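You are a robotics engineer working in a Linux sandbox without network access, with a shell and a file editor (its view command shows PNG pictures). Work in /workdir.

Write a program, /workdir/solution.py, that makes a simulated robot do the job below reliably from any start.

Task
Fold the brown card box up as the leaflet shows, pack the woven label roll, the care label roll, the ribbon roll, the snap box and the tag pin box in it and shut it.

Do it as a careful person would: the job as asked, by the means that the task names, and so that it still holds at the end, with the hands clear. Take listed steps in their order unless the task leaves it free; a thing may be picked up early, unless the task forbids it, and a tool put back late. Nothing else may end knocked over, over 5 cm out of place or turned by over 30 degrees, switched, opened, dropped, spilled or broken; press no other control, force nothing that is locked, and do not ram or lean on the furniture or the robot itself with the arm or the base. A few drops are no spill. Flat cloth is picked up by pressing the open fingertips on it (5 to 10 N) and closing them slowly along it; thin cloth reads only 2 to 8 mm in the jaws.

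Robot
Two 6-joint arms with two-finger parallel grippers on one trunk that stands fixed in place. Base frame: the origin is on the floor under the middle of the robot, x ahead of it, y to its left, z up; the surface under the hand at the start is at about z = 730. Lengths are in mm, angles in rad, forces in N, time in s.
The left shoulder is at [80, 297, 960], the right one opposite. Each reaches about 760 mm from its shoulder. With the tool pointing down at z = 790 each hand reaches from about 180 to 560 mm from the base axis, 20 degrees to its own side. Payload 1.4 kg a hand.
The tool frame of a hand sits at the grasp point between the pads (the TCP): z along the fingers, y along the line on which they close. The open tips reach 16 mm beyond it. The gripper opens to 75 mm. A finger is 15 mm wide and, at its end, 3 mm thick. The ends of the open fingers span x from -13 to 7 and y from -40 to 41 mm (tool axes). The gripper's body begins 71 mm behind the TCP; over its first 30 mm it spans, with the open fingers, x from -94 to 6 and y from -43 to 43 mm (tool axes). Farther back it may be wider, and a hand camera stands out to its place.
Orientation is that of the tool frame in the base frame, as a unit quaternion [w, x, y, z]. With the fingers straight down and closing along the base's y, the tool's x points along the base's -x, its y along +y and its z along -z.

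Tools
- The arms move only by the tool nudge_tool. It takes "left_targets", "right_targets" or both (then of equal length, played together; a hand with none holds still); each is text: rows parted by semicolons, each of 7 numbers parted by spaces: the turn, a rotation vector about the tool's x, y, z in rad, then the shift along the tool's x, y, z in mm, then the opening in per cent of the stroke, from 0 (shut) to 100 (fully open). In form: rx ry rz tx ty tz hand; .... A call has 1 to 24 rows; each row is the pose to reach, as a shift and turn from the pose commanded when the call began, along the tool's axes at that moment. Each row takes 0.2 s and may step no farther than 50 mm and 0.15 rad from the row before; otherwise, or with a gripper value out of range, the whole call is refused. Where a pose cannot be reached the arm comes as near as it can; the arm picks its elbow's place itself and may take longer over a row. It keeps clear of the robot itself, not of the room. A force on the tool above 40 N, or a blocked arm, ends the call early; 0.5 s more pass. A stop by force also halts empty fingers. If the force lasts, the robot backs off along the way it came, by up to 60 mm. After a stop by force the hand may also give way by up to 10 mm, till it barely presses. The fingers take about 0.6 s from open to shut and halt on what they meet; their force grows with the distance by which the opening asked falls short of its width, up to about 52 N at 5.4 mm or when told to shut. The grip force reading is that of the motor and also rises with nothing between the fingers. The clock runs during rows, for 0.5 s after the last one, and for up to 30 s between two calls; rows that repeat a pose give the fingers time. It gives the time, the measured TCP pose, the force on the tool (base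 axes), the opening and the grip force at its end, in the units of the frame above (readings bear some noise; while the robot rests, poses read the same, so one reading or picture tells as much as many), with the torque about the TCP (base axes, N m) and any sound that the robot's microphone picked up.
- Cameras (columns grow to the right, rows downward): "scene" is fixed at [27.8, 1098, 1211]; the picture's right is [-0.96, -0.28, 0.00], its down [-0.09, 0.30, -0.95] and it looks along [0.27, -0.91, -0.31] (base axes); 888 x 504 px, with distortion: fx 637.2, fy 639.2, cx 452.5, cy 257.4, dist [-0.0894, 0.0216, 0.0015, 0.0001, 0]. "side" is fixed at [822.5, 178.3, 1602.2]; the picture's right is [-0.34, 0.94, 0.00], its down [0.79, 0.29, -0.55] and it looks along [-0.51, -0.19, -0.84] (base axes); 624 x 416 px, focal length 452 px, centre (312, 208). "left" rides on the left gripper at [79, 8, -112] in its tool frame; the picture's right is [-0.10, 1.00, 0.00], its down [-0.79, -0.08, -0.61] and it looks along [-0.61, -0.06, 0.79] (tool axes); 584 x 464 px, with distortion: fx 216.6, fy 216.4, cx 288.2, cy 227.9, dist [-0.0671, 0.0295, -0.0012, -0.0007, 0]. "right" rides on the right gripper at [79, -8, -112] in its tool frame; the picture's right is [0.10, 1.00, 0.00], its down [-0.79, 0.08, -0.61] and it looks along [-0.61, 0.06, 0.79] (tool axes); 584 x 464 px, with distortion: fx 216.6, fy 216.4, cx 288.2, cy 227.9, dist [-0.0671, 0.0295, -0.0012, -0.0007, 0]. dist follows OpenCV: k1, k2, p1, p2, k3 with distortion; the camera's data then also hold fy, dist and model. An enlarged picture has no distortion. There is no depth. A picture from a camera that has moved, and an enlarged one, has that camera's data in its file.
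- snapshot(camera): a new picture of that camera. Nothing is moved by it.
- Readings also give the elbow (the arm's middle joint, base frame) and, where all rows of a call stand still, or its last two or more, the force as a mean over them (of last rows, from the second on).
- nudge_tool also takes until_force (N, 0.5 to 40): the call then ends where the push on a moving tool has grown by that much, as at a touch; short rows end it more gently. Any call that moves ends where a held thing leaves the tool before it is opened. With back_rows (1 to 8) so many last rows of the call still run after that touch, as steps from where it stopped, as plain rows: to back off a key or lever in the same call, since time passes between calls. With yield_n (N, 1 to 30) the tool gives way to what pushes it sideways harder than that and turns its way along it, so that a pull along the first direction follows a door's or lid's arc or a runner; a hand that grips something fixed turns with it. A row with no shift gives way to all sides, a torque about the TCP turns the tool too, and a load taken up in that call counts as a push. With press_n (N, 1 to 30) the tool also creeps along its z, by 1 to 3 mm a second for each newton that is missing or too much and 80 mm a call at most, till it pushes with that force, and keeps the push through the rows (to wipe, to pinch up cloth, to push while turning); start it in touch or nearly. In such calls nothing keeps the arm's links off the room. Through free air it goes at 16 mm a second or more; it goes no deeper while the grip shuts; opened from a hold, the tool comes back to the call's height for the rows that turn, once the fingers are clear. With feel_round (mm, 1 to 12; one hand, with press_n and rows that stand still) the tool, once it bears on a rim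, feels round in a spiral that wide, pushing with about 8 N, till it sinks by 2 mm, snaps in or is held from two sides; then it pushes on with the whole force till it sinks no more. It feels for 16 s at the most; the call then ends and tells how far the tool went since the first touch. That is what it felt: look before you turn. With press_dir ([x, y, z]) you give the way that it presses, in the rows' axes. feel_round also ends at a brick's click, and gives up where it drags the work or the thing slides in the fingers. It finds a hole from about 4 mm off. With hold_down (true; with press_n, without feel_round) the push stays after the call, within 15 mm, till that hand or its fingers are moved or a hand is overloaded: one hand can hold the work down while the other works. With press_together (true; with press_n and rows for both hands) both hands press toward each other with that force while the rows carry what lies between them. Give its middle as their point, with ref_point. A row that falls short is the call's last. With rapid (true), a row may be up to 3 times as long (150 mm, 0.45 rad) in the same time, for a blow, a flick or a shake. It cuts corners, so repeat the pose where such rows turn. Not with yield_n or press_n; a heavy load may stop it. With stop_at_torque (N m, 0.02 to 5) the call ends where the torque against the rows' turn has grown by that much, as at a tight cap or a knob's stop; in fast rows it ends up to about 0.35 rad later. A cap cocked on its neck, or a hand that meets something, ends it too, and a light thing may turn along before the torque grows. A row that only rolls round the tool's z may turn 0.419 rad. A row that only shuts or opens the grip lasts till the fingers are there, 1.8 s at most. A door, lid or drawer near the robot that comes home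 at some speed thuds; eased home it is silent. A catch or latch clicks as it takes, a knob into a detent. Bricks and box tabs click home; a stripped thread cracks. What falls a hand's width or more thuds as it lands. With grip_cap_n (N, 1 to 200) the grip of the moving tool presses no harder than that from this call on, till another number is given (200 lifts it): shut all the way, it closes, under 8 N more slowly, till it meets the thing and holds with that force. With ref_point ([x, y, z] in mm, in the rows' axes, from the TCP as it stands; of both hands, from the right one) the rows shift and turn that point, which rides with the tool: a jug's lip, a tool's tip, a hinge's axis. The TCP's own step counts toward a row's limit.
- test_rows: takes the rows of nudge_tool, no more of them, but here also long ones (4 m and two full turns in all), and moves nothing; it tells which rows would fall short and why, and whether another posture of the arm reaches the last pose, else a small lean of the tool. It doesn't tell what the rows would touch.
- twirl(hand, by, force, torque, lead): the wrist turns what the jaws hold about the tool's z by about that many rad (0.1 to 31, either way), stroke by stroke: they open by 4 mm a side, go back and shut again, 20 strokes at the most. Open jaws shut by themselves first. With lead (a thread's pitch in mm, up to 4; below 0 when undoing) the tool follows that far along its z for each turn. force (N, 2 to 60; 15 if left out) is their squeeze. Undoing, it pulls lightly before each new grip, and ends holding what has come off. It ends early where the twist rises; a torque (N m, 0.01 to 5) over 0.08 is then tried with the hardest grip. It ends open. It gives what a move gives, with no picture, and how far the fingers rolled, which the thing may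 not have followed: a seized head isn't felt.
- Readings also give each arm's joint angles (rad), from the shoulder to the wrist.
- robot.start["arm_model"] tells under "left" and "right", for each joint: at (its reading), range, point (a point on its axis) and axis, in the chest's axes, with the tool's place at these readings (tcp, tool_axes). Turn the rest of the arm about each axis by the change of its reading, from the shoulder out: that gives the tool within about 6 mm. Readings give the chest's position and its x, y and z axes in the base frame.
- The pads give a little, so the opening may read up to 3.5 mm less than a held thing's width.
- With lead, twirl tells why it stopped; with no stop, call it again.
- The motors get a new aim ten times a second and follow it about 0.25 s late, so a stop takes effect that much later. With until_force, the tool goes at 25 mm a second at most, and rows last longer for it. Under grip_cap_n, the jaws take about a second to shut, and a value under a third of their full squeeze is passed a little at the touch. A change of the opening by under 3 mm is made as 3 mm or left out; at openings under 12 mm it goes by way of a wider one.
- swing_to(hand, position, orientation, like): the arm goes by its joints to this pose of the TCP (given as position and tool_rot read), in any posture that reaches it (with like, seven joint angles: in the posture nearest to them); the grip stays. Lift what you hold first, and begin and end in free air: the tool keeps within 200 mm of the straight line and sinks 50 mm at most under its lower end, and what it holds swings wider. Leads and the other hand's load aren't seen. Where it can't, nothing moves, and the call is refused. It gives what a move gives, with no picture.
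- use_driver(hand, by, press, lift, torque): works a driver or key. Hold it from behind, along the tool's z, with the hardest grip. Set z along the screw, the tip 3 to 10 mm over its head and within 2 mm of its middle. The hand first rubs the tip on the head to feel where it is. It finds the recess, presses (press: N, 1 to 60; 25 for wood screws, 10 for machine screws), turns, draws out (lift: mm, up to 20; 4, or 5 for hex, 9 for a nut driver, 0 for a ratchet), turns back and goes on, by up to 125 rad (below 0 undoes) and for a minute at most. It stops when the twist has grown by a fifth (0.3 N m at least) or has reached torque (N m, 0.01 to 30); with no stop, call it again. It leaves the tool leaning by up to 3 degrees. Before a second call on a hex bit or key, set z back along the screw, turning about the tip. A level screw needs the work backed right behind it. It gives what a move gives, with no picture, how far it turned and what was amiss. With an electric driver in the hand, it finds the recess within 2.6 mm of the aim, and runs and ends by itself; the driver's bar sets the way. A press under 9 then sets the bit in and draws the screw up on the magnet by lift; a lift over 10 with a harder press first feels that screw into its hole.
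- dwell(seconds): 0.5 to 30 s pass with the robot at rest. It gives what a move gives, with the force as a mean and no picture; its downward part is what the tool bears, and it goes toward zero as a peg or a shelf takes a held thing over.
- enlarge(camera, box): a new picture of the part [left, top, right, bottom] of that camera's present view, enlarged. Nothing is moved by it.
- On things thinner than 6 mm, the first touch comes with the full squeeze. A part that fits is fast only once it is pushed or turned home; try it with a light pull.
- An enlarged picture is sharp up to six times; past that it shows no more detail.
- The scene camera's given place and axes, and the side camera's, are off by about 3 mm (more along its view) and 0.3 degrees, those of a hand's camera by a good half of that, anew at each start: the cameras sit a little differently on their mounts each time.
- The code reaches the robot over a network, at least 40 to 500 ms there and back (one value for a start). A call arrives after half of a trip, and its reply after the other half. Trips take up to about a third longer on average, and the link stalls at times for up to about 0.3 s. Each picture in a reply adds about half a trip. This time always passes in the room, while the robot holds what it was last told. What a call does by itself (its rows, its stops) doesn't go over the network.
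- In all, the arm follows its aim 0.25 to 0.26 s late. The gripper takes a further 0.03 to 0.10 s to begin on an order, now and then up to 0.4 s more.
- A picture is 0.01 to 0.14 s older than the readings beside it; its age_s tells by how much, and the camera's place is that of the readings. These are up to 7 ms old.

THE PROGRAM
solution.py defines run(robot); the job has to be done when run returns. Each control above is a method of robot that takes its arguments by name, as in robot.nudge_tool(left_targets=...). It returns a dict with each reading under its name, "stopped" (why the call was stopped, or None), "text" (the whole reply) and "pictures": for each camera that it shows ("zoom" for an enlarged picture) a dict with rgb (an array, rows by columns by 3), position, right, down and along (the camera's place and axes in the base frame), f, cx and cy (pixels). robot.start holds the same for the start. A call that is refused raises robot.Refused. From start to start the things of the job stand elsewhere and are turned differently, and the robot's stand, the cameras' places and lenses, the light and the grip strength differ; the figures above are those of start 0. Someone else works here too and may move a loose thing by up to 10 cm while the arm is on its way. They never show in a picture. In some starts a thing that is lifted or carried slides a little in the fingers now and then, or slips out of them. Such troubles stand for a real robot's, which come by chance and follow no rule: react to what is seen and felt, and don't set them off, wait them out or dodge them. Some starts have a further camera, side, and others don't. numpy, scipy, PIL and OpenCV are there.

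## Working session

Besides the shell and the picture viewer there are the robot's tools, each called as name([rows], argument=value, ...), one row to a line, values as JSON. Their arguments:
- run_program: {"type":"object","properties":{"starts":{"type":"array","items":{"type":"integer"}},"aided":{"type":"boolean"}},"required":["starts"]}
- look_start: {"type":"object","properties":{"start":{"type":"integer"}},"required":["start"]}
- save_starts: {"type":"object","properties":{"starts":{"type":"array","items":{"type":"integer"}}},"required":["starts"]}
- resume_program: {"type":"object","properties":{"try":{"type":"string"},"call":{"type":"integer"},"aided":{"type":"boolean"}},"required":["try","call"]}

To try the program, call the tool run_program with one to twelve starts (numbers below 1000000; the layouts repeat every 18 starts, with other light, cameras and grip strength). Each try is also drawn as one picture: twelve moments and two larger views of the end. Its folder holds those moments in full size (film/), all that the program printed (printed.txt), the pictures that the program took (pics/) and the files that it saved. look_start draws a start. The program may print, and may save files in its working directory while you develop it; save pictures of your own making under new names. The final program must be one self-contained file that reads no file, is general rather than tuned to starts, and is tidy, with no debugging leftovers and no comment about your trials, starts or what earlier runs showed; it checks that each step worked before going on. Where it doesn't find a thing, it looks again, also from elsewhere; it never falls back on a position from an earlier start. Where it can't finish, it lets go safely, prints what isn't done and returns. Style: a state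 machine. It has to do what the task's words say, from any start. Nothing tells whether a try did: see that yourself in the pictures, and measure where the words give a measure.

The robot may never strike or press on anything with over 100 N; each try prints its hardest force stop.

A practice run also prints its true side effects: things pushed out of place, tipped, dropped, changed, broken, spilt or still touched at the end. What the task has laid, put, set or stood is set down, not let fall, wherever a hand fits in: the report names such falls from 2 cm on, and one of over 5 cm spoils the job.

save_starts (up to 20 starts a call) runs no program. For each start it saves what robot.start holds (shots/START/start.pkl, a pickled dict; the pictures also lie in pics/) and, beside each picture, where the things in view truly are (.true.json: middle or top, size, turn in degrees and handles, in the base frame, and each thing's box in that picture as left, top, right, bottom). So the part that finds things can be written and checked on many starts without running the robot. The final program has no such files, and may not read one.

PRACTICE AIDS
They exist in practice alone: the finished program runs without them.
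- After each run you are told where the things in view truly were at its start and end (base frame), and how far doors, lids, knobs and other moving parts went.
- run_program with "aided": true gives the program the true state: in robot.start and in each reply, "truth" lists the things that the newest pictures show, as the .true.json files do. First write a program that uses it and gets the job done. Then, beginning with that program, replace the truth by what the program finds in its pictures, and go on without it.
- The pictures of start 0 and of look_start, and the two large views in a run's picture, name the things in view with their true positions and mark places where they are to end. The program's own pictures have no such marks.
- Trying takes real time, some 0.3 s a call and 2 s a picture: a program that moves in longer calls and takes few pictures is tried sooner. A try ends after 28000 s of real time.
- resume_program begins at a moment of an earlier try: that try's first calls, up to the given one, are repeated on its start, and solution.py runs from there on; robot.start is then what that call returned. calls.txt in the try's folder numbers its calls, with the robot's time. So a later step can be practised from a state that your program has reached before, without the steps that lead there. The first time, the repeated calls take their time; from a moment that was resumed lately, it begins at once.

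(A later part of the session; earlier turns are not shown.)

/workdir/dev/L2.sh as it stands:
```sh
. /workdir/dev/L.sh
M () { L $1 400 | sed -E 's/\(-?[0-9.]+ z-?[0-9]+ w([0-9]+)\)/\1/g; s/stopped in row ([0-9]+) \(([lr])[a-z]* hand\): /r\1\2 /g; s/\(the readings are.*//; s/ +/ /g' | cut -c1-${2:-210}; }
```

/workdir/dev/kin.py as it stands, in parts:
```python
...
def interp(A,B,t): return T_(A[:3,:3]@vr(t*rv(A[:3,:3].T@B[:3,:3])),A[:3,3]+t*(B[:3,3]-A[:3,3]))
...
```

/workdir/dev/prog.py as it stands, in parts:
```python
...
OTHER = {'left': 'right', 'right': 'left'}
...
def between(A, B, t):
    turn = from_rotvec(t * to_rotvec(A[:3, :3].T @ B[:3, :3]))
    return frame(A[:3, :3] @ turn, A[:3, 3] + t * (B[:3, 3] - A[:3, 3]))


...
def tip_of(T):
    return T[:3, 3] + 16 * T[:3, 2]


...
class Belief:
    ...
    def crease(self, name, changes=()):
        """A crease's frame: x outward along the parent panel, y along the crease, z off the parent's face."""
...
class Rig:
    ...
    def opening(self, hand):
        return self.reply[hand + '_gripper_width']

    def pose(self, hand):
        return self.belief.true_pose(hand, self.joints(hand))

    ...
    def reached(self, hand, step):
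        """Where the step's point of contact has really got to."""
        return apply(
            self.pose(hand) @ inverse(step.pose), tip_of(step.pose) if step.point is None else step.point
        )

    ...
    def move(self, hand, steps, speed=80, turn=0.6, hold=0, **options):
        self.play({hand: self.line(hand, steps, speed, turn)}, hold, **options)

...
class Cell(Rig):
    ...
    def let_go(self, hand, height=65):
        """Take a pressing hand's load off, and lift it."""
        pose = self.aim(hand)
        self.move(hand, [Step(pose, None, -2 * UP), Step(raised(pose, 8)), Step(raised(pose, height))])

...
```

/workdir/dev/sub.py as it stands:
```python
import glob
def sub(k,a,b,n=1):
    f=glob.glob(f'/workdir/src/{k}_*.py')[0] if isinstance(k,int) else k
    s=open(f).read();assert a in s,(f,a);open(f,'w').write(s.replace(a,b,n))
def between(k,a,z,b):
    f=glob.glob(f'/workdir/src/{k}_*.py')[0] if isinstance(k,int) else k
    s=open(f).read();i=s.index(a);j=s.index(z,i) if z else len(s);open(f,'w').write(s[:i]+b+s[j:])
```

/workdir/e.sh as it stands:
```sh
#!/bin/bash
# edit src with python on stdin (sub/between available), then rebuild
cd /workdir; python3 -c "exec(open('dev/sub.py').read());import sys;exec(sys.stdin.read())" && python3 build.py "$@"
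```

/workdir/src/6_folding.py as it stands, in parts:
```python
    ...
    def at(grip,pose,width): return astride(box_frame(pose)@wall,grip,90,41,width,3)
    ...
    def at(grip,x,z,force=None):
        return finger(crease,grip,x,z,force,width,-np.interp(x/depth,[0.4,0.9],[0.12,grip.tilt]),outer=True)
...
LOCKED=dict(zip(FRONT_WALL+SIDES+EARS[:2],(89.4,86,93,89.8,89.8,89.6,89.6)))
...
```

```bash
cd /workdir && cat src/7_*.py && cat dev/L.sh && cat build.py
```

```text
"§ Moving the items"
SURE=0.8
PLAY=11
AMPLE=14
CLEAR=38
CARRY_HEIGHTS=(35,62,90,130,180)
GRASP_LEANS=(-15,0,8,16,24,31,37,42,47)
class Hold(namedtuple('Hold','name hand lean turn')):
    """How a hand holds an item: the fingers lean by so many degrees, in a plane turned from the item's x."""
    def span(self): return ITEMS[self.name].size[int(abs(np.cos(self.turn))>0.7)]
    def bearing(self,point): return np.arctan2(point[1]+MIRROR[self.hand]*300,point[0]-60)
    def roll(self,place): return wrap(yaw_of(place)+self.turn-self.bearing(place[:3,3]))
    def step(self,point,yaw,width):
        """The jaws round the item when the middle of its underside is at point."""
        c,s=cos_sin(self.lean);ahead=rot_z(yaw)[:,0];along=s*ahead-c*UP
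        tip=point+4*s*ahead+(7+3*abs(s))*UP
        return Step(tool(tip,along,-ahead),width)
    def at(self,place,width): return self.step(place[:3,3],yaw_of(place)+self.turn,width)
def hold_slack(cell,hold,place,obstacles):
    """The slack with which a hand can pick an item up at a place, or set it down there."""
    if abs(hold.roll(place))>1.9: return -99
    step=hold.at(place,hold.span()+PLAY);slack=cell.rate(hold.hand,[step,step.up(70)],obstacles)[0]
    return min(slack,2*finger_gap(step,obstacles)-4,AMPLE)
def hold_value(cell,hold,place,slack):
    awkward=abs(hold.lean)/8+abs(hold.roll(place))
    return slack+2*min(slack-3,0)-awkward-cell.variety*cell.random.random()
def spot_items(cell,picture,names,middle,half):
    """Look for items round a point, on the table and in the box. Returns the sure finds as (score, place)."""
    camera=cell.belief.camera(picture);finds={}
    for name in names:
        score,place=find_item(name,picture,camera,middle,half,TABLE)
        if score>=SURE and cell.is_over_floor(place):
            score,place=find_item(name,picture,camera,place[:3,3],(15,15),TABLE+2*HALF_CARD)
        if score>=SURE: finds[name]=(score,place)
    return finds
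def search(cell,names):
    """Look over the table from one place after another until the items are found. Returns those missing."""
    best={};names=list(names)
    for name in names: cell.forget(name)
    for x,sideways,lean in((490,125,0.45),(480,340,0.45),(400,125,0),(380,340,0),(520,220,0.7)):
        height=max(TABLE+165,cell.obstacles()[:,2].max(initial=0)+50)
        goals={hand:cell.viewpoint(hand,[x,-MIRROR[hand]*sideways,height],lean) for hand in HANDS}
        for picture in cell.pictures_from(goals):
            eye=cell.belief.camera(picture)[:3,3]
            for name,(score,place) in spot_items(cell,picture,names,eye+[110+160*lean,0,0],(230,260)).items():
                value=min(score,1.3)-np.linalg.norm(place[:3,3]-eye)/500
                if value>best.get(name,(-np.inf,))[0]: best[name]=(value,place)
        if len(best)==len(names) and(sideways>300 or min(value for value,_ in best.values())>0.5): break
    for name,(_,place) in best.items(): cell.note(name,place)
    return[name for name in names if name not in best]
def slot_places(cell,hold):
    """The free slots with the ways to lie in them, as (place, cost). The awkward near slot goes first."""
    item=ITEMS[hold.name];taken=[local[:2,3] for name,local in cell.packed.items() if name!=hold.name]
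    room=cdist(item.slots,taken+[(0,999)]).min(1);box=cell.belief.box()
    slots=[slot for slot,gap in zip(item.slots,room) if gap>=min(47,room.max())]
    turns=np.radians(np.arange(0,360,15 if item.is_round else 180))
    return[(box@frame(rot_z(turn),[*slot,HALF_CARD]),slot[0]*box[0,0]/12) for slot,turn in product(slots,turns)]
def spare_places(cell,name,origin,zone,later):
    """Free places on the table outside a zone, as (place, cost). They should be handy among later obstacles."""
    x,y=np.meshgrid(np.arange(cell.far_bound-42,max(300,cell.near_edge+60),-12),np.arange(cell.right_bound+65,cell.left_bound-50,12))
    spots=np.c_[x.ravel(),y.ravel()];others=[place[:2,3] for place in cell.items.values()]
    room=np.minimum(cdist(spots,zone).min(1)-CLEAR-4,cdist(spots,others+[(0,0)]).min(1)-70)
    reach=np.hypot(spots[:,0]-60,np.abs(spots[:,1])-300)
    costs=np.maximum(0,20-room)/4+np.maximum(0,reach-540)/8+np.linalg.norm(spots-origin,axis=1)/80;chosen=[]
    for i in np.argsort(costs):
        if room[i]>0 and reach[i]<660 and all(np.linalg.norm(spots[i]-spots[j])>45 for j in chosen): chosen.append(i)
    is_round=ITEMS[name].is_round;places=[]
    holds=[Hold(name,hand,lean,np.radians(turn)) for hand,lean,turn in product(HANDS,(0,16,24),range(0,360,30) if is_round else(90,270))]
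    for i in chosen[:22]:
        for yaw in range(0,360,30):
            place=frame(rot_z(np.radians(yaw)),[*spots[i],TABLE])
            if yaw==0 or not is_round: ease=max(hold_slack(cell,hold,place,later) for hold in holds)
            places.append((place,costs[i]+np.clip(8-ease,0,14)))
    return places
def best_place(cell,hold,spare):
    """The best place for a held item, in a slot or else among some spare places, as (slack, value, place)."""
    obstacles=cell.obstacles(skip=[hold.name]);best=(-99,-np.inf,None)
    for place,cost in sorted(slot_places(cell,hold) if spare is None else spare,key=lambda entry:entry[1]):
        if AMPLE-cost<best[1]: break
        slack=hold_slack(cell,hold,place,obstacles);value=hold_value(cell,hold,place,slack)-cost
        if slack>-15 and value>best[1]: best=(slack,value,place)
    return best
def plan_hold(cell,name,spare=None):
    """The best hold for taking an item to a slot, or to a spare place. Returns it with its slack."""
    place=cell.places()[name];obstacles=cell.obstacles(skip=[name]);best=(-np.inf,None,-99);picks={}
    for hand,lean,turn in product(HANDS,GRASP_LEANS,np.arange(0,360,15 if ITEMS[name].is_round else 90)):
        hold=Hold(name,hand,lean,np.radians(turn));slack=hold_slack(cell,hold,place,obstacles)
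        value=hold_value(cell,hold,place,slack);kind=(hand,lean,hold.span())
        if slack>-15 and value>picks.get(kind,(-np.inf,))[0]: picks[kind]=(value,hold,slack)
    for value,hold,slack in picks.values():
        slack_there,value_there,_=best_place(cell,hold,spare)
        if value+value_there>best[0]: best=(value+value_there,hold,min(slack,slack_there))
    return best[1:]
def is_held(cell,hold): return -7<cell.opening(hold.hand)-hold.span()<4
def pick_up(cell,hold):
    """Look at an item from close by, take it, and check that it is in the jaws."""
    name,hand=hold.name,hold.hand;planned=place=cell.places()[name]
    obstacles=cell.obstacles(skip=[name])
    width=next((w for w in(OPEN,hold.span()+20) if finger_gap(hold.at(place,w),obstacles)>6),hold.span()+PLAY)
    cell.travel({hand:hold.at(place,width).up(90),OTHER[hand]:None})
    for height in(90,50):
        cell.move(hand,[hold.at(place,width).up(height)],hold=1);picture=cell.snapshot(hand)
        finds=spot_items(cell,picture,[name],place[:3,3],(30,30)) or spot_items(cell,picture,[name],place[:3,3],(130,130))
        if not finds and height<90: break
        if not finds: cell.forget(name);raise Moved(f'the {name} is not where it was')
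        place=finds[name][1];turned=wrap(2*(yaw_of(place)-yaw_of(planned)))/2*(not ITEMS[name].is_round)
        place=frame(rot_z(yaw_of(planned)+turned),place[:3,3]);cell.note(name,place)
        if apart(place,planned)[0]>16 or abs(turned)>0.2: raise Moved(f'the {name} has moved')
    step=hold.at(place,width);step=step._replace(pose=cell.creep(hand,step.up(26))@step.pose)
    cell.move(hand,[step],50,hold=1)
    if cell.pose(hand)[2,3]>hold.at(place,width).pose[2,3]+8: raise Trouble(f'the fingers did not get round the {name}')
    cell.move(hand,[step._replace(width=0)],hold=6,grip_cap_n=14)
    if not is_held(cell,hold): raise Trouble(f'the {name} was missed')
    cell.hold=hold;cell.forget(name)
    return place
def carry_way(cell,hold,start,end):
    """Steps from one place to above another, each as low as the things on the way allow."""
    obstacles=cell.obstacles();tall=obstacles[obstacles[:,2]>TABLE+55];detours=[[]];m=MIRROR[hold.hand]
    if len(tall):
        passes=sorted((tall[:,1].min()-25,tall[:,1].max()+35),key=lambda y:abs(y-start[1,3]))
        detours+=[[(tall[:,0].max()+66,y) for y in ys] for ys in(passes,passes[1:])]
    def at(point,roll,lean,height):
        return hold._replace(lean=lean).step(np.r_[point,TABLE+height],hold.bearing(point)+roll,0)
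    def value_of(step):
        step=step._replace(width=hold.span())
        return min(0,cell.rate(hold.hand,[step],obstacles)[0]-6,finger_gap(step,obstacles)-8)-(step.pose[2,3]-TABLE)/20
    def lowest(point,roll,lean):
        least=obstacles[np.linalg.norm(obstacles[:,:2]-point,axis=1)<ITEMS[hold.name].size[0]/2+26,2].max(initial=0)-TABLE+12+abs(lean-hold.lean)/4
        heights=[height for height in CARRY_HEIGHTS if height>=least] or[least]
        return max(heights,key=lambda height:value_of(at(point,roll,lean,height)))
    best=(-np.inf,None)
    for(more_roll,lean),detour in product(((0,hold.lean),(0,28),(0.45*m,28),(0.8*m,28)),detours):
        corners=np.array([start[:2,3],*detour,end[:2,3]])
        legs=[np.linspace(a,b,int(np.linalg.norm(b-a)/22)+2)[1:] for a,b in zip(corners,corners[1:])]
        points=np.vstack([corners[:1],*legs]);midway=np.minimum(1,2.2*np.sin(np.linspace(0,np.pi,len(points))))
        rolls=np.linspace(hold.roll(start),hold.roll(end),len(points))+midway*more_roll
        stations=list(zip(points,rolls,hold.lean+midway*(lean-hold.lean)))
        index=np.arange(len(stations))
        heights=([lowest(*station) for station in stations]-25*np.abs(index[:,None]-index)).max(1)
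        steps=[at(*station,height) for station,height in zip(stations,heights)]
        values=[value_of(step) for step in steps];value=min(values)+sum(values)/16
        if value>best[0]: best=(value,steps)
        if min(values)>-4.8: break
    return best[1]
def set_down(cell,start,spare):
    """Carry the held item to a slot, or to a spare place, and let go once it stands."""
    hold=cell.hold;hand=hold.hand;place=best_place(cell,hold,spare)[2]
    if place is None: raise Trouble(f'there is no place for the {hold.name}')
    way=carry_way(cell,hold,start,place)
    cell.move(hand,way[:1],60,carrying=True);cell.move(hand,way[1:],130,0.7,carrying=True)
    if spare is None:
        before=cell.belief.box();cell.look(hand);place=cell.belief.box()@inverse(before)@place
    if not is_held(cell,hold): raise Trouble(f'the {hold.name} has slipped out')
    step=hold.at(place,0);above=62 if spare is None else 25
    step=step._replace(pose=cell.creep(hand,step.up(above),carrying=True)@step.pose)
    cell.move(hand,[step.up(10)],60,carrying=True)
    cell.move(hand,[step.adding(-1.5*UP)],30,hold=1,carrying=True)
    if cell.pose(hand)[2,3]>hold.at(place,0).pose[2,3]+13: raise Trouble(f'the {hold.name} met something on its way down')
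    opened=step._replace(width=hold.span()+PLAY);cell.hold=None;cell.note(hold.name,place)
    cell.move(hand,[step]+[opened]*4+[opened.up(25),opened.up(80)],60)
def fits(name,local):
    """Whether an item at this place in the box's frame leaves room for the lid's wings and flap."""
    x,y,_=apply(local,item_outline(name)).T
    return np.abs(x).max()<89 and y.min()>-54 and y.max()<65
L () 
{ 
    sed -E "s/'//g; s/ +/ /g; s/\[ /[/g; s/\.([] ])/\1/g; s/ z -?[0-9.]+ -?[0-9.]+\]/]/g; s/ \(\[[^)]*\)//g; s/LOOK@[0-9]+ True \([0-9.]+\) \[[^]]*\]//g; s/ @[0-9]+ (1.0[0-9]|0.9[0-9]) / /; s/\[[-0-9.]+ [-0-9.]+ [-0-9.]+\]//" $1/printed.txt | awk '/^\[[0-9]+\] ?$/{p=$0;next}{if(NF)printf "%s%s",(/^>|^hold|^[a-z]+:|^Not|^stop|^DONE/?"\n":" "),p $0;p=""}' | cut -c1-${2:-200}
}
"""python3 build.py [dev key=value ...]: join src/*.py into solution.py (tidy; with dev, hooks are appended)."""
import ast,glob,re,sys,io,tokenize,textwrap
W=110
class Fix(ast._Unparser):
    def visit_BinOp(s,n):
        if isinstance(n.op,ast.Pow) and isinstance(n.right,ast.Constant):
            with s.require_parens(ast._Precedence.POWER,n):
                s.set_precedence(ast._Precedence.POWER.next(),n.left);s.traverse(n.left);s.write('**');s.traverse(n.right)
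        else: super().visit_BinOp(n)
    def visit_Return(s,n):
        s.fill('return')
        if n.value:
            s.write(' ')
            if isinstance(n.value,ast.Tuple) and len(n.value.elts)>1: s.items_view(s.traverse,n.value.elts)
            else: s.traverse(n.value)
    def visit_Assign(s,n):
        if isinstance(n.value,ast.Tuple) and isinstance(n.targets[0],ast.Tuple):
            s.fill();s.items_view(s.traverse,n.targets[0].elts);s.write(' = ');s.items_view(s.traverse,n.value.elts)
        else: super().visit_Assign(n)
    def visit_Call(s,n):
        if len(n.args)==1 and not n.keywords and isinstance(n.args[0],ast.GeneratorExp):
            s.set_precedence(ast._Precedence.ATOM,n.func);s.traverse(n.func);s.traverse(n.args[0])
        else: super().visit_Call(n)
def toks(t):
    d=0;out=[]
    try:
        for k in tokenize.generate_tokens(io.StringIO(t).readline):
            if k.type==tokenize.OP and k.string in ')]}': d-=1
            out.append((k,d))
            if k.type==tokenize.OP and k.string in '([{': d+=1
    except tokenize.TokenError: pass
    return out
def pieces(t):
    T=toks(t);top=[k for k,d in T if d==0]
    if any(k.string=='for' for k in top):
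        f=[k.start[1] for k in top if k.string=='for'][0];c=[k.start[1] for k in top if k.string in('for','if') and k.start[1]>=f];kind='for'
    elif any(k.string==',' and k.type==tokenize.OP for k in top): c=[k.end[1] for k in top if k.string==',' and k.type==tokenize.OP];kind=','
    else:
        kind='op';c=[]
        for ops in(('if','else'),('or',),('and',),('+','-'),('&','|'),('*','@','/')):
            c=[k.start[1] for k in top if k.string in ops and t[k.start[1]-1:k.start[1]]==' ' and t[k.end[1]:k.end[1]+1]==' ']
            if c: break
    return [t[a:b].strip() for a,b in zip([0]+c,c+[len(t)]) if t[a:b].strip()],kind
def inner(t,ind):
    if len(ind+t)<=W: return [ind+t]
    P,kind=pieces(t)
    if len(P)==1: return wrapline(t,ind,True)
    if kind==',' and max(map(len,P))<24: 
        out=[ind+P[0]]
        for p in P[1:]:
            if len(out[-1])+1+len(p)<=W: out[-1]+=' '+p
            else: out.append(ind+p)
        return out
    if kind==',' and not P[-1].endswith(',') and not P[-1].startswith('*'): P[-1]+=','
    return [l for p in P for l in([ind+p] if len(ind+p)<=W else inner(p,ind) if len(pieces(p.rstrip(','))[0])>1 and kind!=',' else wrapline(p,ind,True))]
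def wrapline(t,ind,nested=False):
    if len(ind+t)<=W: return [ind+t]
    T=toks(t);pairs=[];a=None
    for k,d in T:
        if d==0 and k.type==tokenize.OP and k.string in '([{': a=k.end[1]
        if d==0 and k.type==tokenize.OP and k.string in ')]}': pairs.append((a,k.start[1]))
    good=[p for p in pairs if len(ind)+p[0]<=W and len(ind)+len(t)-p[1]<=W and p[1]-p[0]>len(t)*.45]
    m=None if nested else re.match(r'(return |(?:el)?if |while |[\w.,\[\] ]+? [-+*&|]?= )(.*?)(:?)$',t)
    if not good and m: return [ind+m[1]+'(']+inner(m[2],ind+'    ')+[ind+')'+m[3]]
    good=good or [p for p in pairs if p[1]>p[0]]
    if not good: return [ind+t]
    a,b=max(good,key=lambda p:p[1]-p[0]);return [ind+t[:a]]+inner(t[a:b],ind+'    ')+[ind+t[b:]]
def tidy(src):
    out=[];doc=False;prev=''
    for line in Fix().visit(ast.parse(src)).split('\n'):
        t=line.strip();ind=line[:len(line)-len(line.lstrip())];q=t.count('"""')
        if doc or q: out.append(line);doc^=q==1;prev=t if not doc else prev;continue
        if not t: continue
        m=re.match(r'''['"]([§#]) (.*)['"]$''',t);head=t.startswith(('def ','class ','@'))
        top=[l for l in out if l and not l.startswith((' ',')',']','}','#'))]
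        last=out[-1] if out else ''
        if m and m[1]=='§': out+=['','','# '+'-'*(W-2),'# '+m[2],'# '+'-'*(W-2)];continue
        if last.startswith('# -'): out+=['','']if head else ['']
        elif last.strip().startswith(('@','#')): pass
        elif not ind and(head or top and top[-1].startswith(('def ','class '))): out+=['','']
        elif head and not last.endswith(':'): out.append('')
        elif head and last.strip().startswith('class'): pass
        elif ind and closed(out,ind): out.append('')
        elif not ind and(m or t.startswith('import ') and(last.endswith('"""') or t=='import cv2') or last.startswith('from scipy') and not t.startswith('from')): out.append('')
        out+=[ind+'# '+l for l in textwrap.wrap(m[2],W-2-len(ind))] if m else wrapline(t,ind)
    return '\n'.join(out)+'\n'
def closed(out,ind):
    """a nested def has just ended"""
    if len(out[-1])-len(out[-1].lstrip())<=len(ind) and not out[-1].strip().startswith((')',']','}')): return False
    for l in out[::-1]:
        if l.strip() and len(l)-len(l.lstrip())<=len(ind) and not l.strip().startswith((')',']','}')): return l.startswith(ind+'def ')
def source(): return ''.join(open(f).read() for f in sorted(glob.glob('/workdir/src/*.py')))
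if __name__=='__main__':
    src=source();t=tidy(src)
    strip=lambda s:re.sub(r"Expr\(value=Constant\(value=['\"][§#] .*?['\"]\)\), ",'',ast.dump(ast.parse(s)))
    assert strip(src)==strip(t),'format changed the code'
    open('/workdir/dev/prog.py','w').write(t)
    if 'dev' in sys.argv: t+='\nOPT=%r\n'%dict(a.split('=',1) for a in sys.argv[2:])+open('/workdir/dev/tail.py').read()
    if len(sys.argv)>1: open('/workdir/solution.py','w').write(t)
    print(t.count('\n'),'lines; long:',[i+1 for i,l in enumerate(tidy(src).split('\n')) if len(l)>W])
```

```bash
cd /workdir && . dev/L2.sh; M runs/092_start8 200 | tail -30; ls runs/079_start8 | tr '\n' ' '; M runs/079_start8 230 | tail -42
```

```text
[315]> roll_front L s25 (0,0,1,0) R s25 gap33 STOP@325 r3l the held t 338 front=89 top=74 inner=97 rs=90 rfe=90 lfe=90 | l -2,-63,28 want 0,-65,25 w12 g9 F0,0,0 m0,-1,-0 340 front=87 top=68 inner=77 r
[357]> roll_front L s25 (0,0,1,0) R s25 gap33 358 front=52 top=55 inner=61 rs=90 ls=85 lfe=88 | l -1,-129,89 want 0,-129,90 w52 g0 F0,0,0 m-3,1,-1 360 front=52 top=55 inner=61 rs=90 ls=85 lfe=88 | l -
> seat_front L s25 (0,0,1,0) 398 front=89 top=81 inner=98 rs=90 ls=89 rfe=90 lfe=90 | l -2,-63,50 want 0,-63,52 w1 g0 F0,0,0 m-0,0,1 400 front=90 top=88 inner=92 rs=90 ls=89 rfe=90 lfe=90 | l -2,-63,4
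[406]stopped at 406
calls.txt film film.png i0029.pkl i0033.pkl i0036.pkl i0038.pkl i0052.pkl i0054.pkl i0068.pkl i0070.pkl i0575.pkl i0577.pkl i0586.pkl i0595.pkl i0597.pkl i0615.pkl i0618.pkl i0620.pkl i0638.pkl i0641.pkl i0643.pkl i0660.pkl i0663.pkl i0665.pkl i0679.pkl i0681.pkl i0698.pkl i0701.pkl i0703.pkl i0720.pkl l0521.pkl m0007.pkl m0092.pkl m0106.pkl m0117.pkl m0131.pkl m0161.pkl m0191.pkl m0206.pkl m0220.pkl m0235.pkl m0248.pkl m0263.pkl m0273.pkl m0283.pkl m0308.pkl m0334.pkl m0360.pkl m0386.pkl m0416.pkl m0429.pkl m0461.pkl m0474.pkl m0504.pkl m0534.pkl m0547.pkl m0559.pkl m0572.pkl m0583.pkl m0592.pkl m0615.pkl m0638.pkl m0660.pkl m0698.pkl m0720.pkl m0747.pkl m0772.pkl m0797.pkl m0822.pkl m0833.pkl m0858.pkl offs.npy pics printed.txt s0000.pkl s0033.pkl s0049.pkl s0065.pkl s0081.pkl s0106.pkl s0131.pkl s0144.pkl s0161.pkl s0174.pkl s0191.pkl s0206.pkl s0220.pkl s0235.pkl s0248.pkl s0263.pkl s0273.pkl s0283.pkl s0308.pkl s0334.pkl s0360.pkl s0386.pkl s0416.pkl s0442.pkl s0461.pkl s0487.pkl s0504.pkl s0517.pkl s0534.pkl s0559.pkl s0572.pkl s0583.pkl s0592.pkl s0615.pkl s0638.pkl s0660.pkl s0676.pkl s0698.pkl s0720.pkl s0741.pkl s0747.pkl s0766.pkl s0772.pkl s0791.pkl s0797.pkl s0816.pkl s0822.pkl s0833.pkl s0852.pkl s0858.pkl solution.py [487]> bend left wing 170 R s25 (-26,0.15,-1,0.12) L s16 gap23 392,89,175 lw=98/98
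[504]> prise flap R s25 (0,0,-1,0) 74 74 59 57 SHORT@514 0 75 43 0 = True
[517]> bend flap 125 R s24 (55,0,-1,0.12) L s13 gap31 LOOK@521 True (0.397,1) 387,106,177 flap=53/50
[534]> tow_box L s25 (0,0,-1,0) 382,26,184 
> lift_back R s25 (right wing,-15,-1) L s19 gap32 381,28,183 back=19 lid=0/-0 rw=91/90
[559]> lid False R s25 (0,0,-1,0) L s25 (-20,0,-1,0) gap116 380,26,183 back=43 lid=1/1
[572]hold woven label roll slot (right,0,5.24) s13
> pick_up (woven label roll,right,0,5.24) MISS@577 wlr ITEM@577 wlr 2.05 [-17 9] 0
pack: the woven label roll has moved
> withdraw 381,26,183 
[583]hold woven label roll slot (right,37,0.262) s14
> pick_up (woven label roll,right,37,0.262)
pack: the woven label roll has moved
> withdraw 381,26,183 
[592]hold woven label roll slot (right,37,0) s14
> pick_up (woven label roll,right,37,0)
> set_down None way n23 zmax90 s8 to [383 0 733] wlr [-0 26] 382,26,183 wlr [2 29]
[615]hold care label roll slot (right,16,0.785) s5
> pick_up (care label roll,right,16,0.785)
> set_down None way n20 zmax90 s7 to [328 -1 733] clr [56 24] 383,27,183 back=38 MISS@638 wlr
[638]hold ribbon roll slot (left,37,0) s8
> pick_up (ribbon roll,left,37,0)
> set_down None way n12 zmax61 s12 to [440 6 733] rr [-56 24] 382,26,183 MISS@660 wlr
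[660]hold snap box slot (left,37,0) s-8
hold snap box spot (left,37,0) s13
> pick_up (snap box,left,37,0)
> set_down way n6 zmax34 s19 to [534 343 730]
[676]hold snap box slot (left,8,4.71) s14
> pick_up (snap box,left,8,4.71)
> set_down None way n17 zmax62 s25 to [343 51 733] sb [38 -27] 383,27,183 MISS@698 wlr sb [38 -31]
[698]hold tag pin box slot (left,24,4.71) s14
> pick_up (tag pin box,left,24,4.71)
> set_down None way n15 zmax62 s18 to [419 56 733] tpb [-38 -27] 383,27,183 MISS@720 wlr
[720]> lid True R s25 (0,0,-1,0) L s-12 (20,0,-1,0) gap73 [741] 384,28,183 back=86/85 lid=77/78 flap=67/88
[747]> lid True R s25 (0,0,-1,0) L s-5 (0,0,-1,0) gap53 [766] 385,35,183 back=86/85 lid=78/78 flap=66/88
[772]> lid True R s25 (60,0,-1,0) L s-5 (20,0,-1,0) gap59 [791] 384,41,186 back=86/85 lid=78/78 flap=67/88
[797]> lid True R s25 (-30,0,-1,0) L s-4 (20,0,-1,0) gap65 [816] 387,50,184 back=86/85 lid=78/78 flap=66/88
[822]> tow_box L s25 (-30,0,-1,0)
shut: the front wall was missed
> withdraw 388,40,181 flap=66/89
[833]> lid True R s25 (0,0,-1,0) L s-4 (20,0,-1,0) gap55 [852] 390,48,182 back=86/85 lid=78/78 flap=66/89
[858]Not done: could not shut the lid (state shut) The box is not shut Still to pack: nothing.
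```

```bash
cd /workdir && cat runs/092_start8/printed.txt | cut -c1-170 | head -70; cat dev/tail.py
```

```text
[315]
> roll_front L s25 (0,0,1,0) R s25 ([374 -19 749 z 0.2 0.2],3.3) gap33 STOP@325 stopped in row 3 (left hand): the held t
   338 front=89 top=74 inner=97 rs=90 rfe=90 lfe=90 | l -2,-63,28 want 0,-65,25 w12 g9 F0,0,0 m0,-1,-0
   340 front=87 top=68 inner=77 rs=90 rfe=90 lfe=89 | l -2,-61,32 want 0,-64,31 w21 g1 F0,0,0 m1,-0,-2
   342 front=89 top=74 inner=97 rs=90 rfe=90 lfe=90 | l -2,-64,32 want 0,-65,31 w11 g12 F0,0,0 m-0,1,-0
   344 front=89 top=73 inner=98 rs=90 rfe=90 lfe=90 | l -2,-65,24 want 0,-65,20 w12 g16 F0,0,-22 m1,-0,27
   346 front=89 top=73 inner=98 rs=90 rfe=90 lfe=90 | l -1,-64,26 want 0,-65,24 w12 g15 F0,0,0 m2,-1,-0
   348 front=52 top=55 inner=61 rs=90 rfe=90 lfe=88 | l -3,-62,81 want 0,-64,80 w21 g0 F0,0,0 m0,-1,-1
   350 front=52 top=55 inner=61 rs=90 rfe=90 lfe=88 | r -2,37,63 want 0,38,66 w0 g0 F0,0,0 m0,0,-2
  @357  0.99 372,20,187  lfe=92/88 front=49/52 top=59/55 inner=57/61
[357]
> roll_front L s25 (0,0,1,0) R s25 ([374 -21 749 z 0.2 0.2],3.3) gap33
   358 front=52 top=55 inner=61 rs=90 ls=85 lfe=88 | l -1,-129,89 want 0,-129,90 w52 g0 F0,0,0 m-3,1,-1
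   360 front=52 top=55 inner=61 rs=90 ls=85 lfe=88 | l -2,-128,90 want 0,-129,90 w52 g0 F0,0,0 m-3,1,-0
   363 front=52 top=55 inner=61 rs=90 rfe=90 lfe=88 | l -1,-128,46 want 0,-129,45 w52 g0 F0,0,0 m1,0,1
   365 front=91 top=52 inner=58 rs=90 rfe=92 lfe=94 | l -0,-44,46 want 0,-46,45 w52 g2 F-0,4,0 m3,-7,4
   367 front=90 top=62 inner=68 rs=90 rfe=93 lfe=92 | l 0,-50,24 want 0,-50,28 w38 g1 F0,2,-4 m2,-4,2
   369 front=88 top=68 inner=77 rs=90 rfe=90 lfe=90 | l 0,-57,22 want 0,-53,23 w30 g1 F0,0,-2 m2,-3,2
   371 front=90 top=72 inner=81 rs=90 rfe=90 lfe=92 | l -1,-60,20 want 0,-56,20 w25 g1 F0,0,-2 m-0,-0,4
   373 front=89 top=78 inner=87 rs=90 rfe=91 lfe=90 | l -0,-63,16 want 0,-59,17 w20 g2 F0,0,-2 m0,-0,4
   375 front=91 top=74 inner=93 rs=90 rfe=92 lfe=92 | l -1,-63,16 want 0,-61,15 w17 g8 F0,0,-1 m-1,2,6
   377 front=91 top=69 inner=108 rs=90 rfe=91 lfe=91 | l -1,-65,17 want 0,-64,14 w12 g10 F0,0,-2 m-2,2,3
   379 front=91 top=69 inner=111 rs=90 rfe=90 lfe=90 | l -1,-66,17 want 0,-65,14 w10 g33 F0,0,-2 m-1,0,2
   381 front=90 top=64 inner=116 rs=90 rfe=90 lfe=90 | l -1,-65,18 want 0,-65,17 w8 g35 F0,0,0 m-3,3,-1
   383 front=88 top=67 inner=82 rs=90 rfe=90 lfe=89 | l 0,-62,29 want 0,-64,31 w21 g2 F0,0,0 m-0,0,-3
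   385 front=90 top=69 inner=105 rs=90 rfe=91 lfe=90 | l 0,-66,30 want 0,-65,31 w10 g12 F0,0,0 m-0,0,0
@387 heard: click, click
   387 front=90 top=82 inner=99 rs=90 rfe=90 lfe=90 | l -1,-67,9 want 0,-65,20 w9 g10 F0,0,-22 m0,0,16
   389 front=90 top=82 inner=99 rs=90 rfe=90 lfe=90 | l -1,-66,10 want 0,-65,9 w9 g10 F0,0,0 m1,-1,6
   391 front=89 top=81 inner=98 rs=90 rfe=90 lfe=90 | l -4,-62,81 want 0,-64,80 w21 g0 F0,0,0 m1,-0,-2
   393 front=89 top=81 inner=98 rs=90 rfe=90 lfe=90 | r -2,38,68 want 0,38,66 w0 g0 F0,0,0 m-1,1,-1
> seat_front L s25 (0,0,1,0)
   398 front=89 top=81 inner=98 rs=90 ls=89 rfe=90 lfe=90 | l -2,-63,50 want 0,-63,52 w1 g0 F0,0,0 m-0,0,1
   400 front=90 top=88 inner=92 rs=90 ls=89 rfe=90 lfe=90 | l -2,-63,43 want 0,-63,47 w1 g0 F0,0,-20 m-1,-0,20
  @406  1.00 372,23,187  ls=90 rfe=90 front=88/89 top=86/88 inner=93/92
[406]
stopped at 406
                                                                                                                                                                          
exec(open('/workdir/dev/hooks.py').read())
import pickle,functools,traceback
TRUE={'front wall':'front','wall top':'top','inner wall':'inner','back wall':'back','right lid wing':'right wing','left lid wing':'left wing','lid flap':'flap'}
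AB=lambda n:''.join(w[0] for w in n.split()) if ' ' in n else n
OFFS=[];TRUTH={};COUNT=[0];SHARES=[]
class Stop(BaseException): pass
_call=Rig.call
def call(s,name,**a):
    COUNT[0]+=1;r=_call(s,name,**a)
    if 'blocked' in str(r.get('stopped')):
        h='left' if 'left' in r['stopped'] else 'right';note('BLOCK',(100*(solve_arm(h,s.command_for(h,s.wanted[h]))-s.joints(h))).round(),(100*(s.wanted[h].q-s.joints(h))).round())
    if name=='nudge_tool':
        for h in HANDS:
            if h+'_targets' in a and np.abs(s.wanted[h].wrench).max()>8:
                v=np.array(a[h+'_targets'].split(';')[-1].split(),float);T=s.commanded[h]@twist_frame(v);q=solve_arm(h,T)
                if q is not None: OFFS.append(np.r_[COUNT[0],'blocked' in str(r.get('stopped')) and h in r['stopped'],q-s.joints(h),apart(T,read_pose(r,h)),r[h+'_contact_force'],s.wanted[h].wrench[:3]])
    if r.get('stopped'): note('STOP@%d'%COUNT[0],str(r['stopped'])[:40])
    if 'heard' in r['text']: note('@%d'%COUNT[0],*re.findall('heard:.*',r['text']))
    if 'short by' in r['text']: note('SHORT@%d'%COUNT[0],max(map(float,re.findall(r'short by ([\d.]+) mm',r['text'])),default=0))
    if name=='snapshot':
        for t in r.get('truth') or[]:
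            n=t['name']
            if n=='brown card box': TRUTH['box']=(COUNT[0],np.r_[t['centre'][:2],np.radians(t['yaw'])])
            elif 'now' in t and n.startswith('brown'): TRUTH[TRUE.get(n[15:],n[15:])]=(COUNT[0],t['now'])
            elif n in ITEMS: TRUTH[n]=(COUNT[0],np.r_[t['centre'],t['yaw'],t['tilt']])
    return r
Rig.call=call
def fresh(): return{k:v for k,(n,v) in TRUTH.items() if n>=COUNT[0]-1}
_picture=Belief.picture
def picture(s,camera,shot):
    p=_picture(s,camera,shot);p.shot=shot;return p
Belief.picture=picture
around(Belief,'align',lambda r,b,p:note(p.camera[0]+'%.2f'%SHARES[-1]))
around(Belief,'fit',lambda r,*a:SHARES.append(r))
def boxerr(b):
    t=fresh().get('box')
    return None if t is None else np.r_[b.part('box')[:2]-t[:2],np.degrees(wrap(b.part('box')[2]-t[2]))]
def dump(kind,s,pictures,**k):
    b=s.belief;shots=[(p.camera,{**p.shot,'rgb':cv2.imencode('.png',np.ascontiguousarray(p.shot['rgb']))[1]}) for p in pictures]
    return dict(kind=kind,mean=b.mean.copy(),cov=b.cov.copy(),mount=b.mount,shots=shots,truth=fresh(),places=s.places(),**k)
_settle=Cell.settle_on;INSIDE=[0]
def settle_on(s,pictures,*a,**k):
    if INSIDE[0]: return _settle(s,pictures,*a,**k)
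    d=dump('look',s,pictures);SHARES.clear();r=_settle(s,pictures,*a,**k);e=boxerr(s.belief)
    if not r or len(SHARES)>1 or e is not None and np.abs(e).max()>6: note('LOOK@%d'%COUNT[0],r,tuple(SHARES),e);pickle.dump(d,open('l%04d.pkl'%COUNT[0],'wb'))
    return r
Cell.settle_on=settle_on
_measure=Cell.measure;SHOWN={}
def measure(s,pictures,creases):
    b=s.belief;d=dump('measure',s,pictures,creases=creases);pickle.dump(d,open('m%04d.pkl'%COUNT[0],'wb'));t=fresh();SHARES.clear()
    if 'truth' in OPT:
        for k in CREASES:
            if k in t: b.expect(k,t[k],1.5)
    INSIDE[0]=1
    try: r=_measure(s,pictures,creases)
    finally: INSIDE[0]=0
    flush();e=boxerr(b);A=b.angles()
    note('  @%d'%COUNT[0],'' if r else 'FAIL','%.2f'%SHARES[-1],'%.0f,%.0f,%.0f'%(*b.part('box')[:2],np.degrees(b.part('box')[2])),'' if e is None or np.abs(e).max()<5 else e)
    for k in CREASES:
        if k in creases or k in t and abs(t[k]-A[k])>5 or abs(t.get(k,A[k])-SHOWN.get(k,0))>4: note(AB(k)+'=%.0f'%A[k]+('/%.0f'%t[k] if k in t else ''));SHOWN[k]=t.get(k,A[k])
    return r
Cell.measure=measure
_spot=spot_items
def spot_items(cell,p,names,middle,half):
    r=_spot(cell,p,names,middle,half);t=fresh();bad=False
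    for n in names:
        if n in r and n in t:
            e=r[n][1][:2,3]-t[n][:2];dy=0 if ITEMS[n].is_round else np.degrees(wrap(2*(yaw_of(r[n][1])-np.radians(t[n][3]))))/2
            if np.abs(e).max()>8 or abs(dy)>7: note('ITEM@%d'%COUNT[0],AB(n),r[n][0],e,dy)
        elif n not in r and half[0]<200: note('MISS@%d'%COUNT[0],AB(n))
    pickle.dump(dump('items',cell,[p],names=names,middle=middle,half=half),open('i%04d.pkl'%COUNT[0],'wb'))
    return r
Cell.note=(lambda f:lambda s,n,p:(f(s,n,p),n in s.packed and np.abs(s.packed[n][:2,3]-SHOWN.get(n,999)).max()>3 and(note(AB(n),s.packed[n][:2,3].round()),SHOWN.update({n:s.packed[n][:2,3]}))))(Cell.note)
KEYS='commanded heading adrift near_edge far_bound right_bound left_bound items packed variety'.split()
def save(j,name):
    c=j.cell;d={k:getattr(c,k) for k in KEYS};r={k:v for k,v in c.reply.items() if k.startswith(HANDS) or k=='t'}
    d.update(clicks=c.clicks,wanted={h:tuple(w) for h,w in c.wanted.items()},hold=c.hold and tuple(c.hold),reply=r,mean=c.belief.mean,cov=c.belief.cov,mount=c.belief.mount,tries=dict(j.tries),prised=j.prised,in_doubt=j.in_doubt,stage=j.stage,state=name,count=COUNT[0])
    pickle.dump(d,open('s%04d.pkl'%COUNT[0],'wb'))
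def state(name):
    f=getattr(Job,name)
    @functools.wraps(f)
    def g(j):
        flush();save(j,name);note('[%d]'%COUNT[0])
        if name==OPT.get('until') or COUNT[0]>int(OPT.get('calls',1500)): raise Stop
        try: return f(j)
        finally: flush()
    setattr(Job,name,g)
for _n in'survey clear sides ears front cover back pack shut check'.split(): state(_n)
if 'extra' in OPT: exec(open('/workdir/dev/'+OPT['extra']).read())
def run(robot):
    d=pickle.load(open(OPT['resume'],'rb')) if 'resume' in OPT else None
    if d:
        class Proxy:
            start=pickle.load(open('/workdir/shots/0/start.pkl','rb'))
            def __getattr__(s,k): return getattr(robot,k)
        j=Job(Proxy());c=j.cell;b=c.belief
        for k in KEYS+['reply']: setattr(c,k,d[k])
        c.wanted={h:Row(*w) for h,w in d['wanted'].items()};c.hold=d['hold'] and Hold(*d['hold']);b.mean,b.cov,b.mount=d['mean'],d['cov'],d['mount']
        j.tries=Counter(d['tries']);j.prised=d['prised'];j.in_doubt=d['in_doubt'];j.stage=d.get('stage');c.clicks=d.get('clicks',0);j.state=getattr(j,d['state']);COUNT[0]=d['count'];SHOWN.update(b.angles())
    else: j=Job(robot)
    try: j.run();flush();print('DONE',COUNT[0],j.cell.reply.get('t'))
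    except GiveUp as e: flush();j.abandon(e)
    except Stop: flush();print('stopped at',COUNT[0])
    except Exception: flush();print(''.join(traceback.format_exc().splitlines(True)[-10:]))
    np.save('offs.npy',np.array(OFFS));print(' '*2500)
_prise=prise;_pl=Rig.play;INP=[0]
def prise(cell,name):
    INP[0]=1
    try: return _prise(cell,name)
    finally: INP[0]=0
def play_(s,paths,*a,**k):
    _pl(s,paths,*a,**k)
    if INP[0]:
        for h in paths:
            if s.wanted[h].wrench[2]<-5: note('(%.1f z%.0f w%.0f)'%(np.degrees(s.pose(h)[2,1]-s.aim(h)[2,1])*np.sign(s.aim(h)[:3,1]@(s.aim(h)[:3,3]-s.belief.box()@[0,0,0,1]@np.eye(4)[:,:3])),tip_of(s.pose(h))[2]-tip_of(s.aim(h))[2],s.opening(h)))
Rig.play=play_
if 'trace' in OPT:
    WATCH=OPT['trace'].split(',');_play=Rig.play
    def play(s,paths,*a,**k):
        n=int(OPT.get('split',999));m=max(map(len,paths.values()))
        if m>n and any(s.aim(h)[2,3]<TABLE+60 and s.belief.true_pose(h,paths[h][-1].q)[2,3]<TABLE+60 for h in paths):
            play(s,{h:p[:n] for h,p in paths.items()},**k);return play(s,{h:p[n:] or p[-1:] for h,p in paths.items()},*a,**k)
        _play(s,paths,*a,**k);low=[h for h in paths if s.pose(h)[2,3]<TABLE+int(OPT.get('low',85))]
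        if not low or COUNT[0]<int(OPT.get('from',0)): return
        flush();Bi=inverse(s.belief.box());n=COUNT[0];s.call('snapshot',camera=OPT.get('cam',low[0]));t=fresh()
        f=lambda v:','.join('%.0f'%x for x in v)
        print('   %d'%n,*['%s=%.0f'%(w,v) for w in WATCH for k,v in t.items() if AB(k)==w],*['| %s %s want %s w%.0f g%.0f F%s m%s'%(h[0],f(apply(Bi,tip_of(s.pose(h)))),f(apply(Bi,tip_of(s.aim(h)))),s.opening(h),s.reply[h+'_grip_force'],f(Bi[:3,:3]@s.wanted[h].wrench[:3]),f(Bi[:3,:3]@s.reply[h+'_contact_force'])) for h in low[:int(OPT.get('hands',1))]])
    Rig.play=play

if 'run_x' in globals(): run=run_x
```

```bash
cd /workdir && python3 build.py dev resume=/workdir/runs/088_start8/s0315.pkl trace=front,top,inner low=110 calls=330
```

```text
3350 lines; long: [1066, 1194, 2235, 2654, 2946]
```

resume_program(try="088_start8", call=315, aided=true)

```text
start 8: the program ran to its end; ended at 695 s after 62 calls; force stops 0; side effects: none; picture: runs/093_start8/film.png
truly, at the start (base frame, mm): brown card box middle [393.0, 201.0, 731.0], turned 152.0 degrees; woven label roll middle [548.0, -100.0, 739.0], turned -9.0 degrees; brown card box inside top [392.0, 200.0, 733.0], turned 152.0 degrees; care label roll middle [549.0, 33.0, 740.0], turned 64.0 degrees; ribbon roll middle [640.0, 119.0, 738.0], turned -74.0 degrees; snap box middle [622.0, 363.0, 740.0], turned -149.0 degrees; tag pin box middle [557.0, 140.0, 740.0], turned 65.0 degrees; brown card box right front ear middle [330.0, 337.0, 731.0], turned to -0.0 degrees (shut 90.0, open 0.0); brown card box front wall middle [434.0, 280.0, 731.0], turned to -0.0 degrees (shut 90.0, open 0.0); brown card box wall top middle [446.0, 303.0, 731.0], turned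 to -0.0 degrees (shut 90.0, open 0.0); brown card box inner wall middle [458.0, 326.0, 731.0], turned to 0.0 degrees (shut 90.0, open 0.0); brown card box right side middle [287.0, 256.0, 731.0], turned to 0.0 degrees (shut 90.0, open 0.0); brown card box lid flap middle [276.0, -23.0, 731.0], turned to 0.0 degrees (shut 90.0, open 0.0); small square tray middle [320.0, 510.0, 741.0], turned -90.0 degrees; brown card box right back ear middle [246.0, 177.0, 731.0], turned to 0.0 degrees (shut 90.0, open 0.0); brown card box left front ear middle [541.0, 227.0, 731.0], turned to -0.0 degrees (shut 90.0, open 0.0)
truly, at the end (base frame, mm): brown card box middle [371.0, 24.0, 731.0], turned -173.0 degrees; woven label roll middle [544.0, -283.0, 739.0], turned -9.0 degrees; brown card box inside top [371.0, 22.0, 733.0], turned -173.0 degrees; care label roll middle [576.0, -200.0, 740.0], turned 34.0 degrees; ribbon roll middle [640.0, 119.0, 738.0], turned -74.0 degrees; snap box middle [622.0, 363.0, 740.0], turned -149.0 degrees; tag pin box middle [608.0, 275.0, 740.0], turned 90.0 degrees; brown card box wall top middle [359.0, 116.0, 771.0], turned to 54.9 degrees (shut 90.0, open 0.0); brown card box right back ear middle [308.0, -44.0, 754.0], turned to 96.7 degrees (shut 90.0, open 0.0); brown card box inner wall middle [362.0, 94.0, 778.0], turned to 61.3 degrees (shut 90.0, open 0.0); brown card box left back ear middle [451.0, -30.0, 756.0], turned to 89.3 degrees (shut 90.0, open 0.0); brown card box back wall middle [382.0, -64.0, 732.0], turned to 0.4 degrees (shut 90.0, open 0.0); brown card box front wall middle [361.0, 104.0, 750.0], turned to 52.5 degrees (shut 90.0, open 0.0); brown card box right side middle [275.0, 12.0, 754.0], turned to 90.2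 degrees (shut 90.0, open 0.0); brown card box left front ear middle [432.0, 97.0, 756.0], turned to 87.3 degrees (shut 90.0, open 0.0); brown card box lid middle [392.0, -148.0, 732.0], turned to -0.6 degrees (shut 90.0, open 0.0)
truly, parts that move: brown card box right front ear turns from 90 (shut) to 0 (open) degrees: -0 at the start, -0 to 98.3 on the way, 89.5 at the end; brown card box front wall turns from 90 (shut) to 0 (open) degrees: -0 at the start, -0 to 90.9 on the way, 52.5 at the end; brown card box wall top turns from 90 (shut) to 0 (open) degrees: -0 at the start, -0 to 99 on the way, 54.9 at the end; brown card box inner wall turns from 90 (shut) to 0 (open) degrees: 0 at the start, 0 to 112.2 on the way, 61.3 at the end; brown card box right side turns from 90 (shut) to 0 (open) degrees: 0 at the start, 0 to 91.7 on the way, 90.2 at the end; brown card box lid flap turns from 90 (shut) to 0 (open) degrees: 0 at the start, 0 to 0 on the way, 0 at the end; brown card box right back ear turns from 90 (shut) to 0 (open) degrees: 0 at the start, 0 to 96.8 on the way, 96.7 at the end; brown card box left front ear turns from 90 (shut) to 0 (open) degrees: -0 at the start, -0 to 96.7 on the way, 87.3 at the end
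```

```bash
cd /workdir && cut -c1-150 runs/093_start8/printed.txt | head -40
```

```text
[315]
> roll_front L s25 (0,0,1,0) R s25 ([374 -19 749 z 0.2 0.2],3.3) gap33
   316 front=47 top=6 inner=1 | l -0,-162,80 want 0,-159,81 w52 g0 F0,0,0 m-3,1,-0
   318 front=47 top=6 inner=1 | l -2,-161,80 want 0,-159,81 w52 g0 F0,0,0 m-4,1,-1
   321 front=47 top=6 inner=1 | l -2,-160,36 want 0,-159,36 w52 g0 F0,0,0 m0,2,1
   323 front=91 top=60 inner=13 | l -1,-50,44 want 0,-51,46 w52 g1 F-0,1,-4 m1,-2,5
   325 front=91 top=95 inner=14 | l -1,-47,33 want 0,-50,28 w38 g0 F0,2,-3 m3,-4,6
   327 front=91 top=97 inner=13 | l -1,-48,32 want 0,-50,28 w38 g0 F0,2,-5 m1,-3,6
   329 front=91 top=97 inner=24 | l -1,-51,30 want 0,-53,23 w33 g5 F0,0,-6 m2,-3,10
STOP@331 stopped in row 3 (left hand): the held t
   332 front=91 top=99 inner=50 | l -3,-58,21 want 0,-56,20 w25 g2 F0,0,-8 m1,2,10
   334 front=91 top=98 inner=57 | l -3,-60,18 want 0,-59,17 w22 g11 F0,0,-8 m-0,2,12
   336 front=91 top=86 inner=74 | l -3,-60,18 want 0,-61,15 w19 g26 F0,0,-8 m-0,0,15
   338 front=91 top=74 inner=95 | l -3,-62,19 want 0,-64,14 w15 g26 F0,0,-9 m-2,0,12
   340 front=90 top=69 inner=111 | l -2,-64,19 want 0,-65,14 w9 g33 F0,0,-9 m-1,2,12
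   342 front=90 top=68 inner=112 | l -3,-64,20 want 0,-65,19 w9 g30 F0,0,0 m-4,3,0
   344 front=87 top=68 inner=85 | l -2,-61,24 want 0,-64,31 w21 g3 F0,0,0 m-1,1,-4
   346 front=89 top=75 inner=95 | l -2,-64,28 want 0,-65,31 w12 g8 F0,0,0 m-2,2,0
   348 front=89 top=73 inner=98 | l -2,-64,18 want 0,-65,20 w13 g11 F0,0,-22 m1,1,20
   350 front=89 top=73 inner=98 | l -2,-63,19 want 0,-65,18 w13 g11 F0,0,0 m0,0,6
   352 front=87 top=69 inner=81 | l -2,-61,26 want 0,-64,31 w21 g3 F0,0,0 m-0,-0,-3
   354 front=89 top=75 inner=95 | l -1,-64,29 want 0,-65,31 w12 g12 F0,0,0 m-2,1,-6
   356 front=89 top=73 inner=100 | l -1,-64,17 want 0,-65,20 w13 g12 F0,0,-22 m0,-0,19
   358 front=89 top=72 inner=100 | l -1,-63,17 want 0,-65,17 w13 g11 F0,0,0 m3,-2,4
   360 front=87 top=70 inner=83 | l -1,-61,24 want 0,-64,31 w21 g3 F0,0,0 m1,1,-3
   362 front=89 top=74 inner=96 | l -1,-64,27 want 0,-65,31 w12 g9 F0,0,0 m-1,1,0
   364 front=89 top=73 inner=98 | l -1,-64,16 want 0,-65,20 w13 g13 F0,0,-22 m0,1,21
   366 front=89 top=73 inner=99 | l 0,-63,17 want 0,-65,16 w13 g12 F0,0,0 m1,-1,6
   368 front=52 top=55 inner=61 | l -2,-62,81 want 0,-64,80 w21 g0 F0,0,0 m-0,-1,-3
   370 front=52 top=55 inner=61 | r -2,37,63 want 0,38,66 w0 g0 F0,0,0 m-0,1,-2
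  @377  0.97 372,20,187  lfe=92/87 front=49/52 top=59/55 inner=57/61
[377]
stopped at 377
                                                                                                                                                      
```

```bash
cd /workdir && cp src/6_folding.py dev/6_old_ctx12.py && ./e.sh dev resume=/workdir/runs/088_start8/s0315.pkl trace=front,top,inner low=110 calls=330 from=330 <<'EOF'
between(6,"    for width in(32,26,21,16,11,5):","    for name,angle in LOCKED.items():","""    def jaws(z,width,down=0,x=2.5): return at(grip,z,(0,-down),max(width,9),-0.08,x)._replace(width=width)
    def height(): return np.clip(tip_of(cell.pose(hand))[2]-crease[2,3],8,25)
    for width in(32,26,21,16,11):
        step=jaws(np.interp(width,[17,38],[14,25]),width,down)
        cell.move(hand,[step],30,hold=2,grip_cap_n=45);down=np.clip(down+0.2*(cell.reached(hand,step)-step.point)[2],0,9)
    for short in(0.5,1.2,0):
        cell.move(hand,[jaws(height(),4)],30,hold=3);eased=cell.opening(hand)-short
        cell.move(hand,[jaws(height(),4,12),jaws(height(),eased,12)],hold=2)
        cell.move(hand,[jaws(height()-5,eased,22)],hold=3)
        cell.move(hand,[jaws(height(),eased)],hold=1)
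        if cell.clicks: break
        cell.move(hand,[jaws(height(),19,x=7)]*2+[jaws(19,19,x=7)])
    cell.move(hand,[jaws(height(),21,x=8)]*3+[jaws(80,21,x=8)]);cell.let_go(OTHER[hand])
""")
EOF
```

```text
3350 lines; long: [1066, 1194, 2235, 2654, 2946]
```

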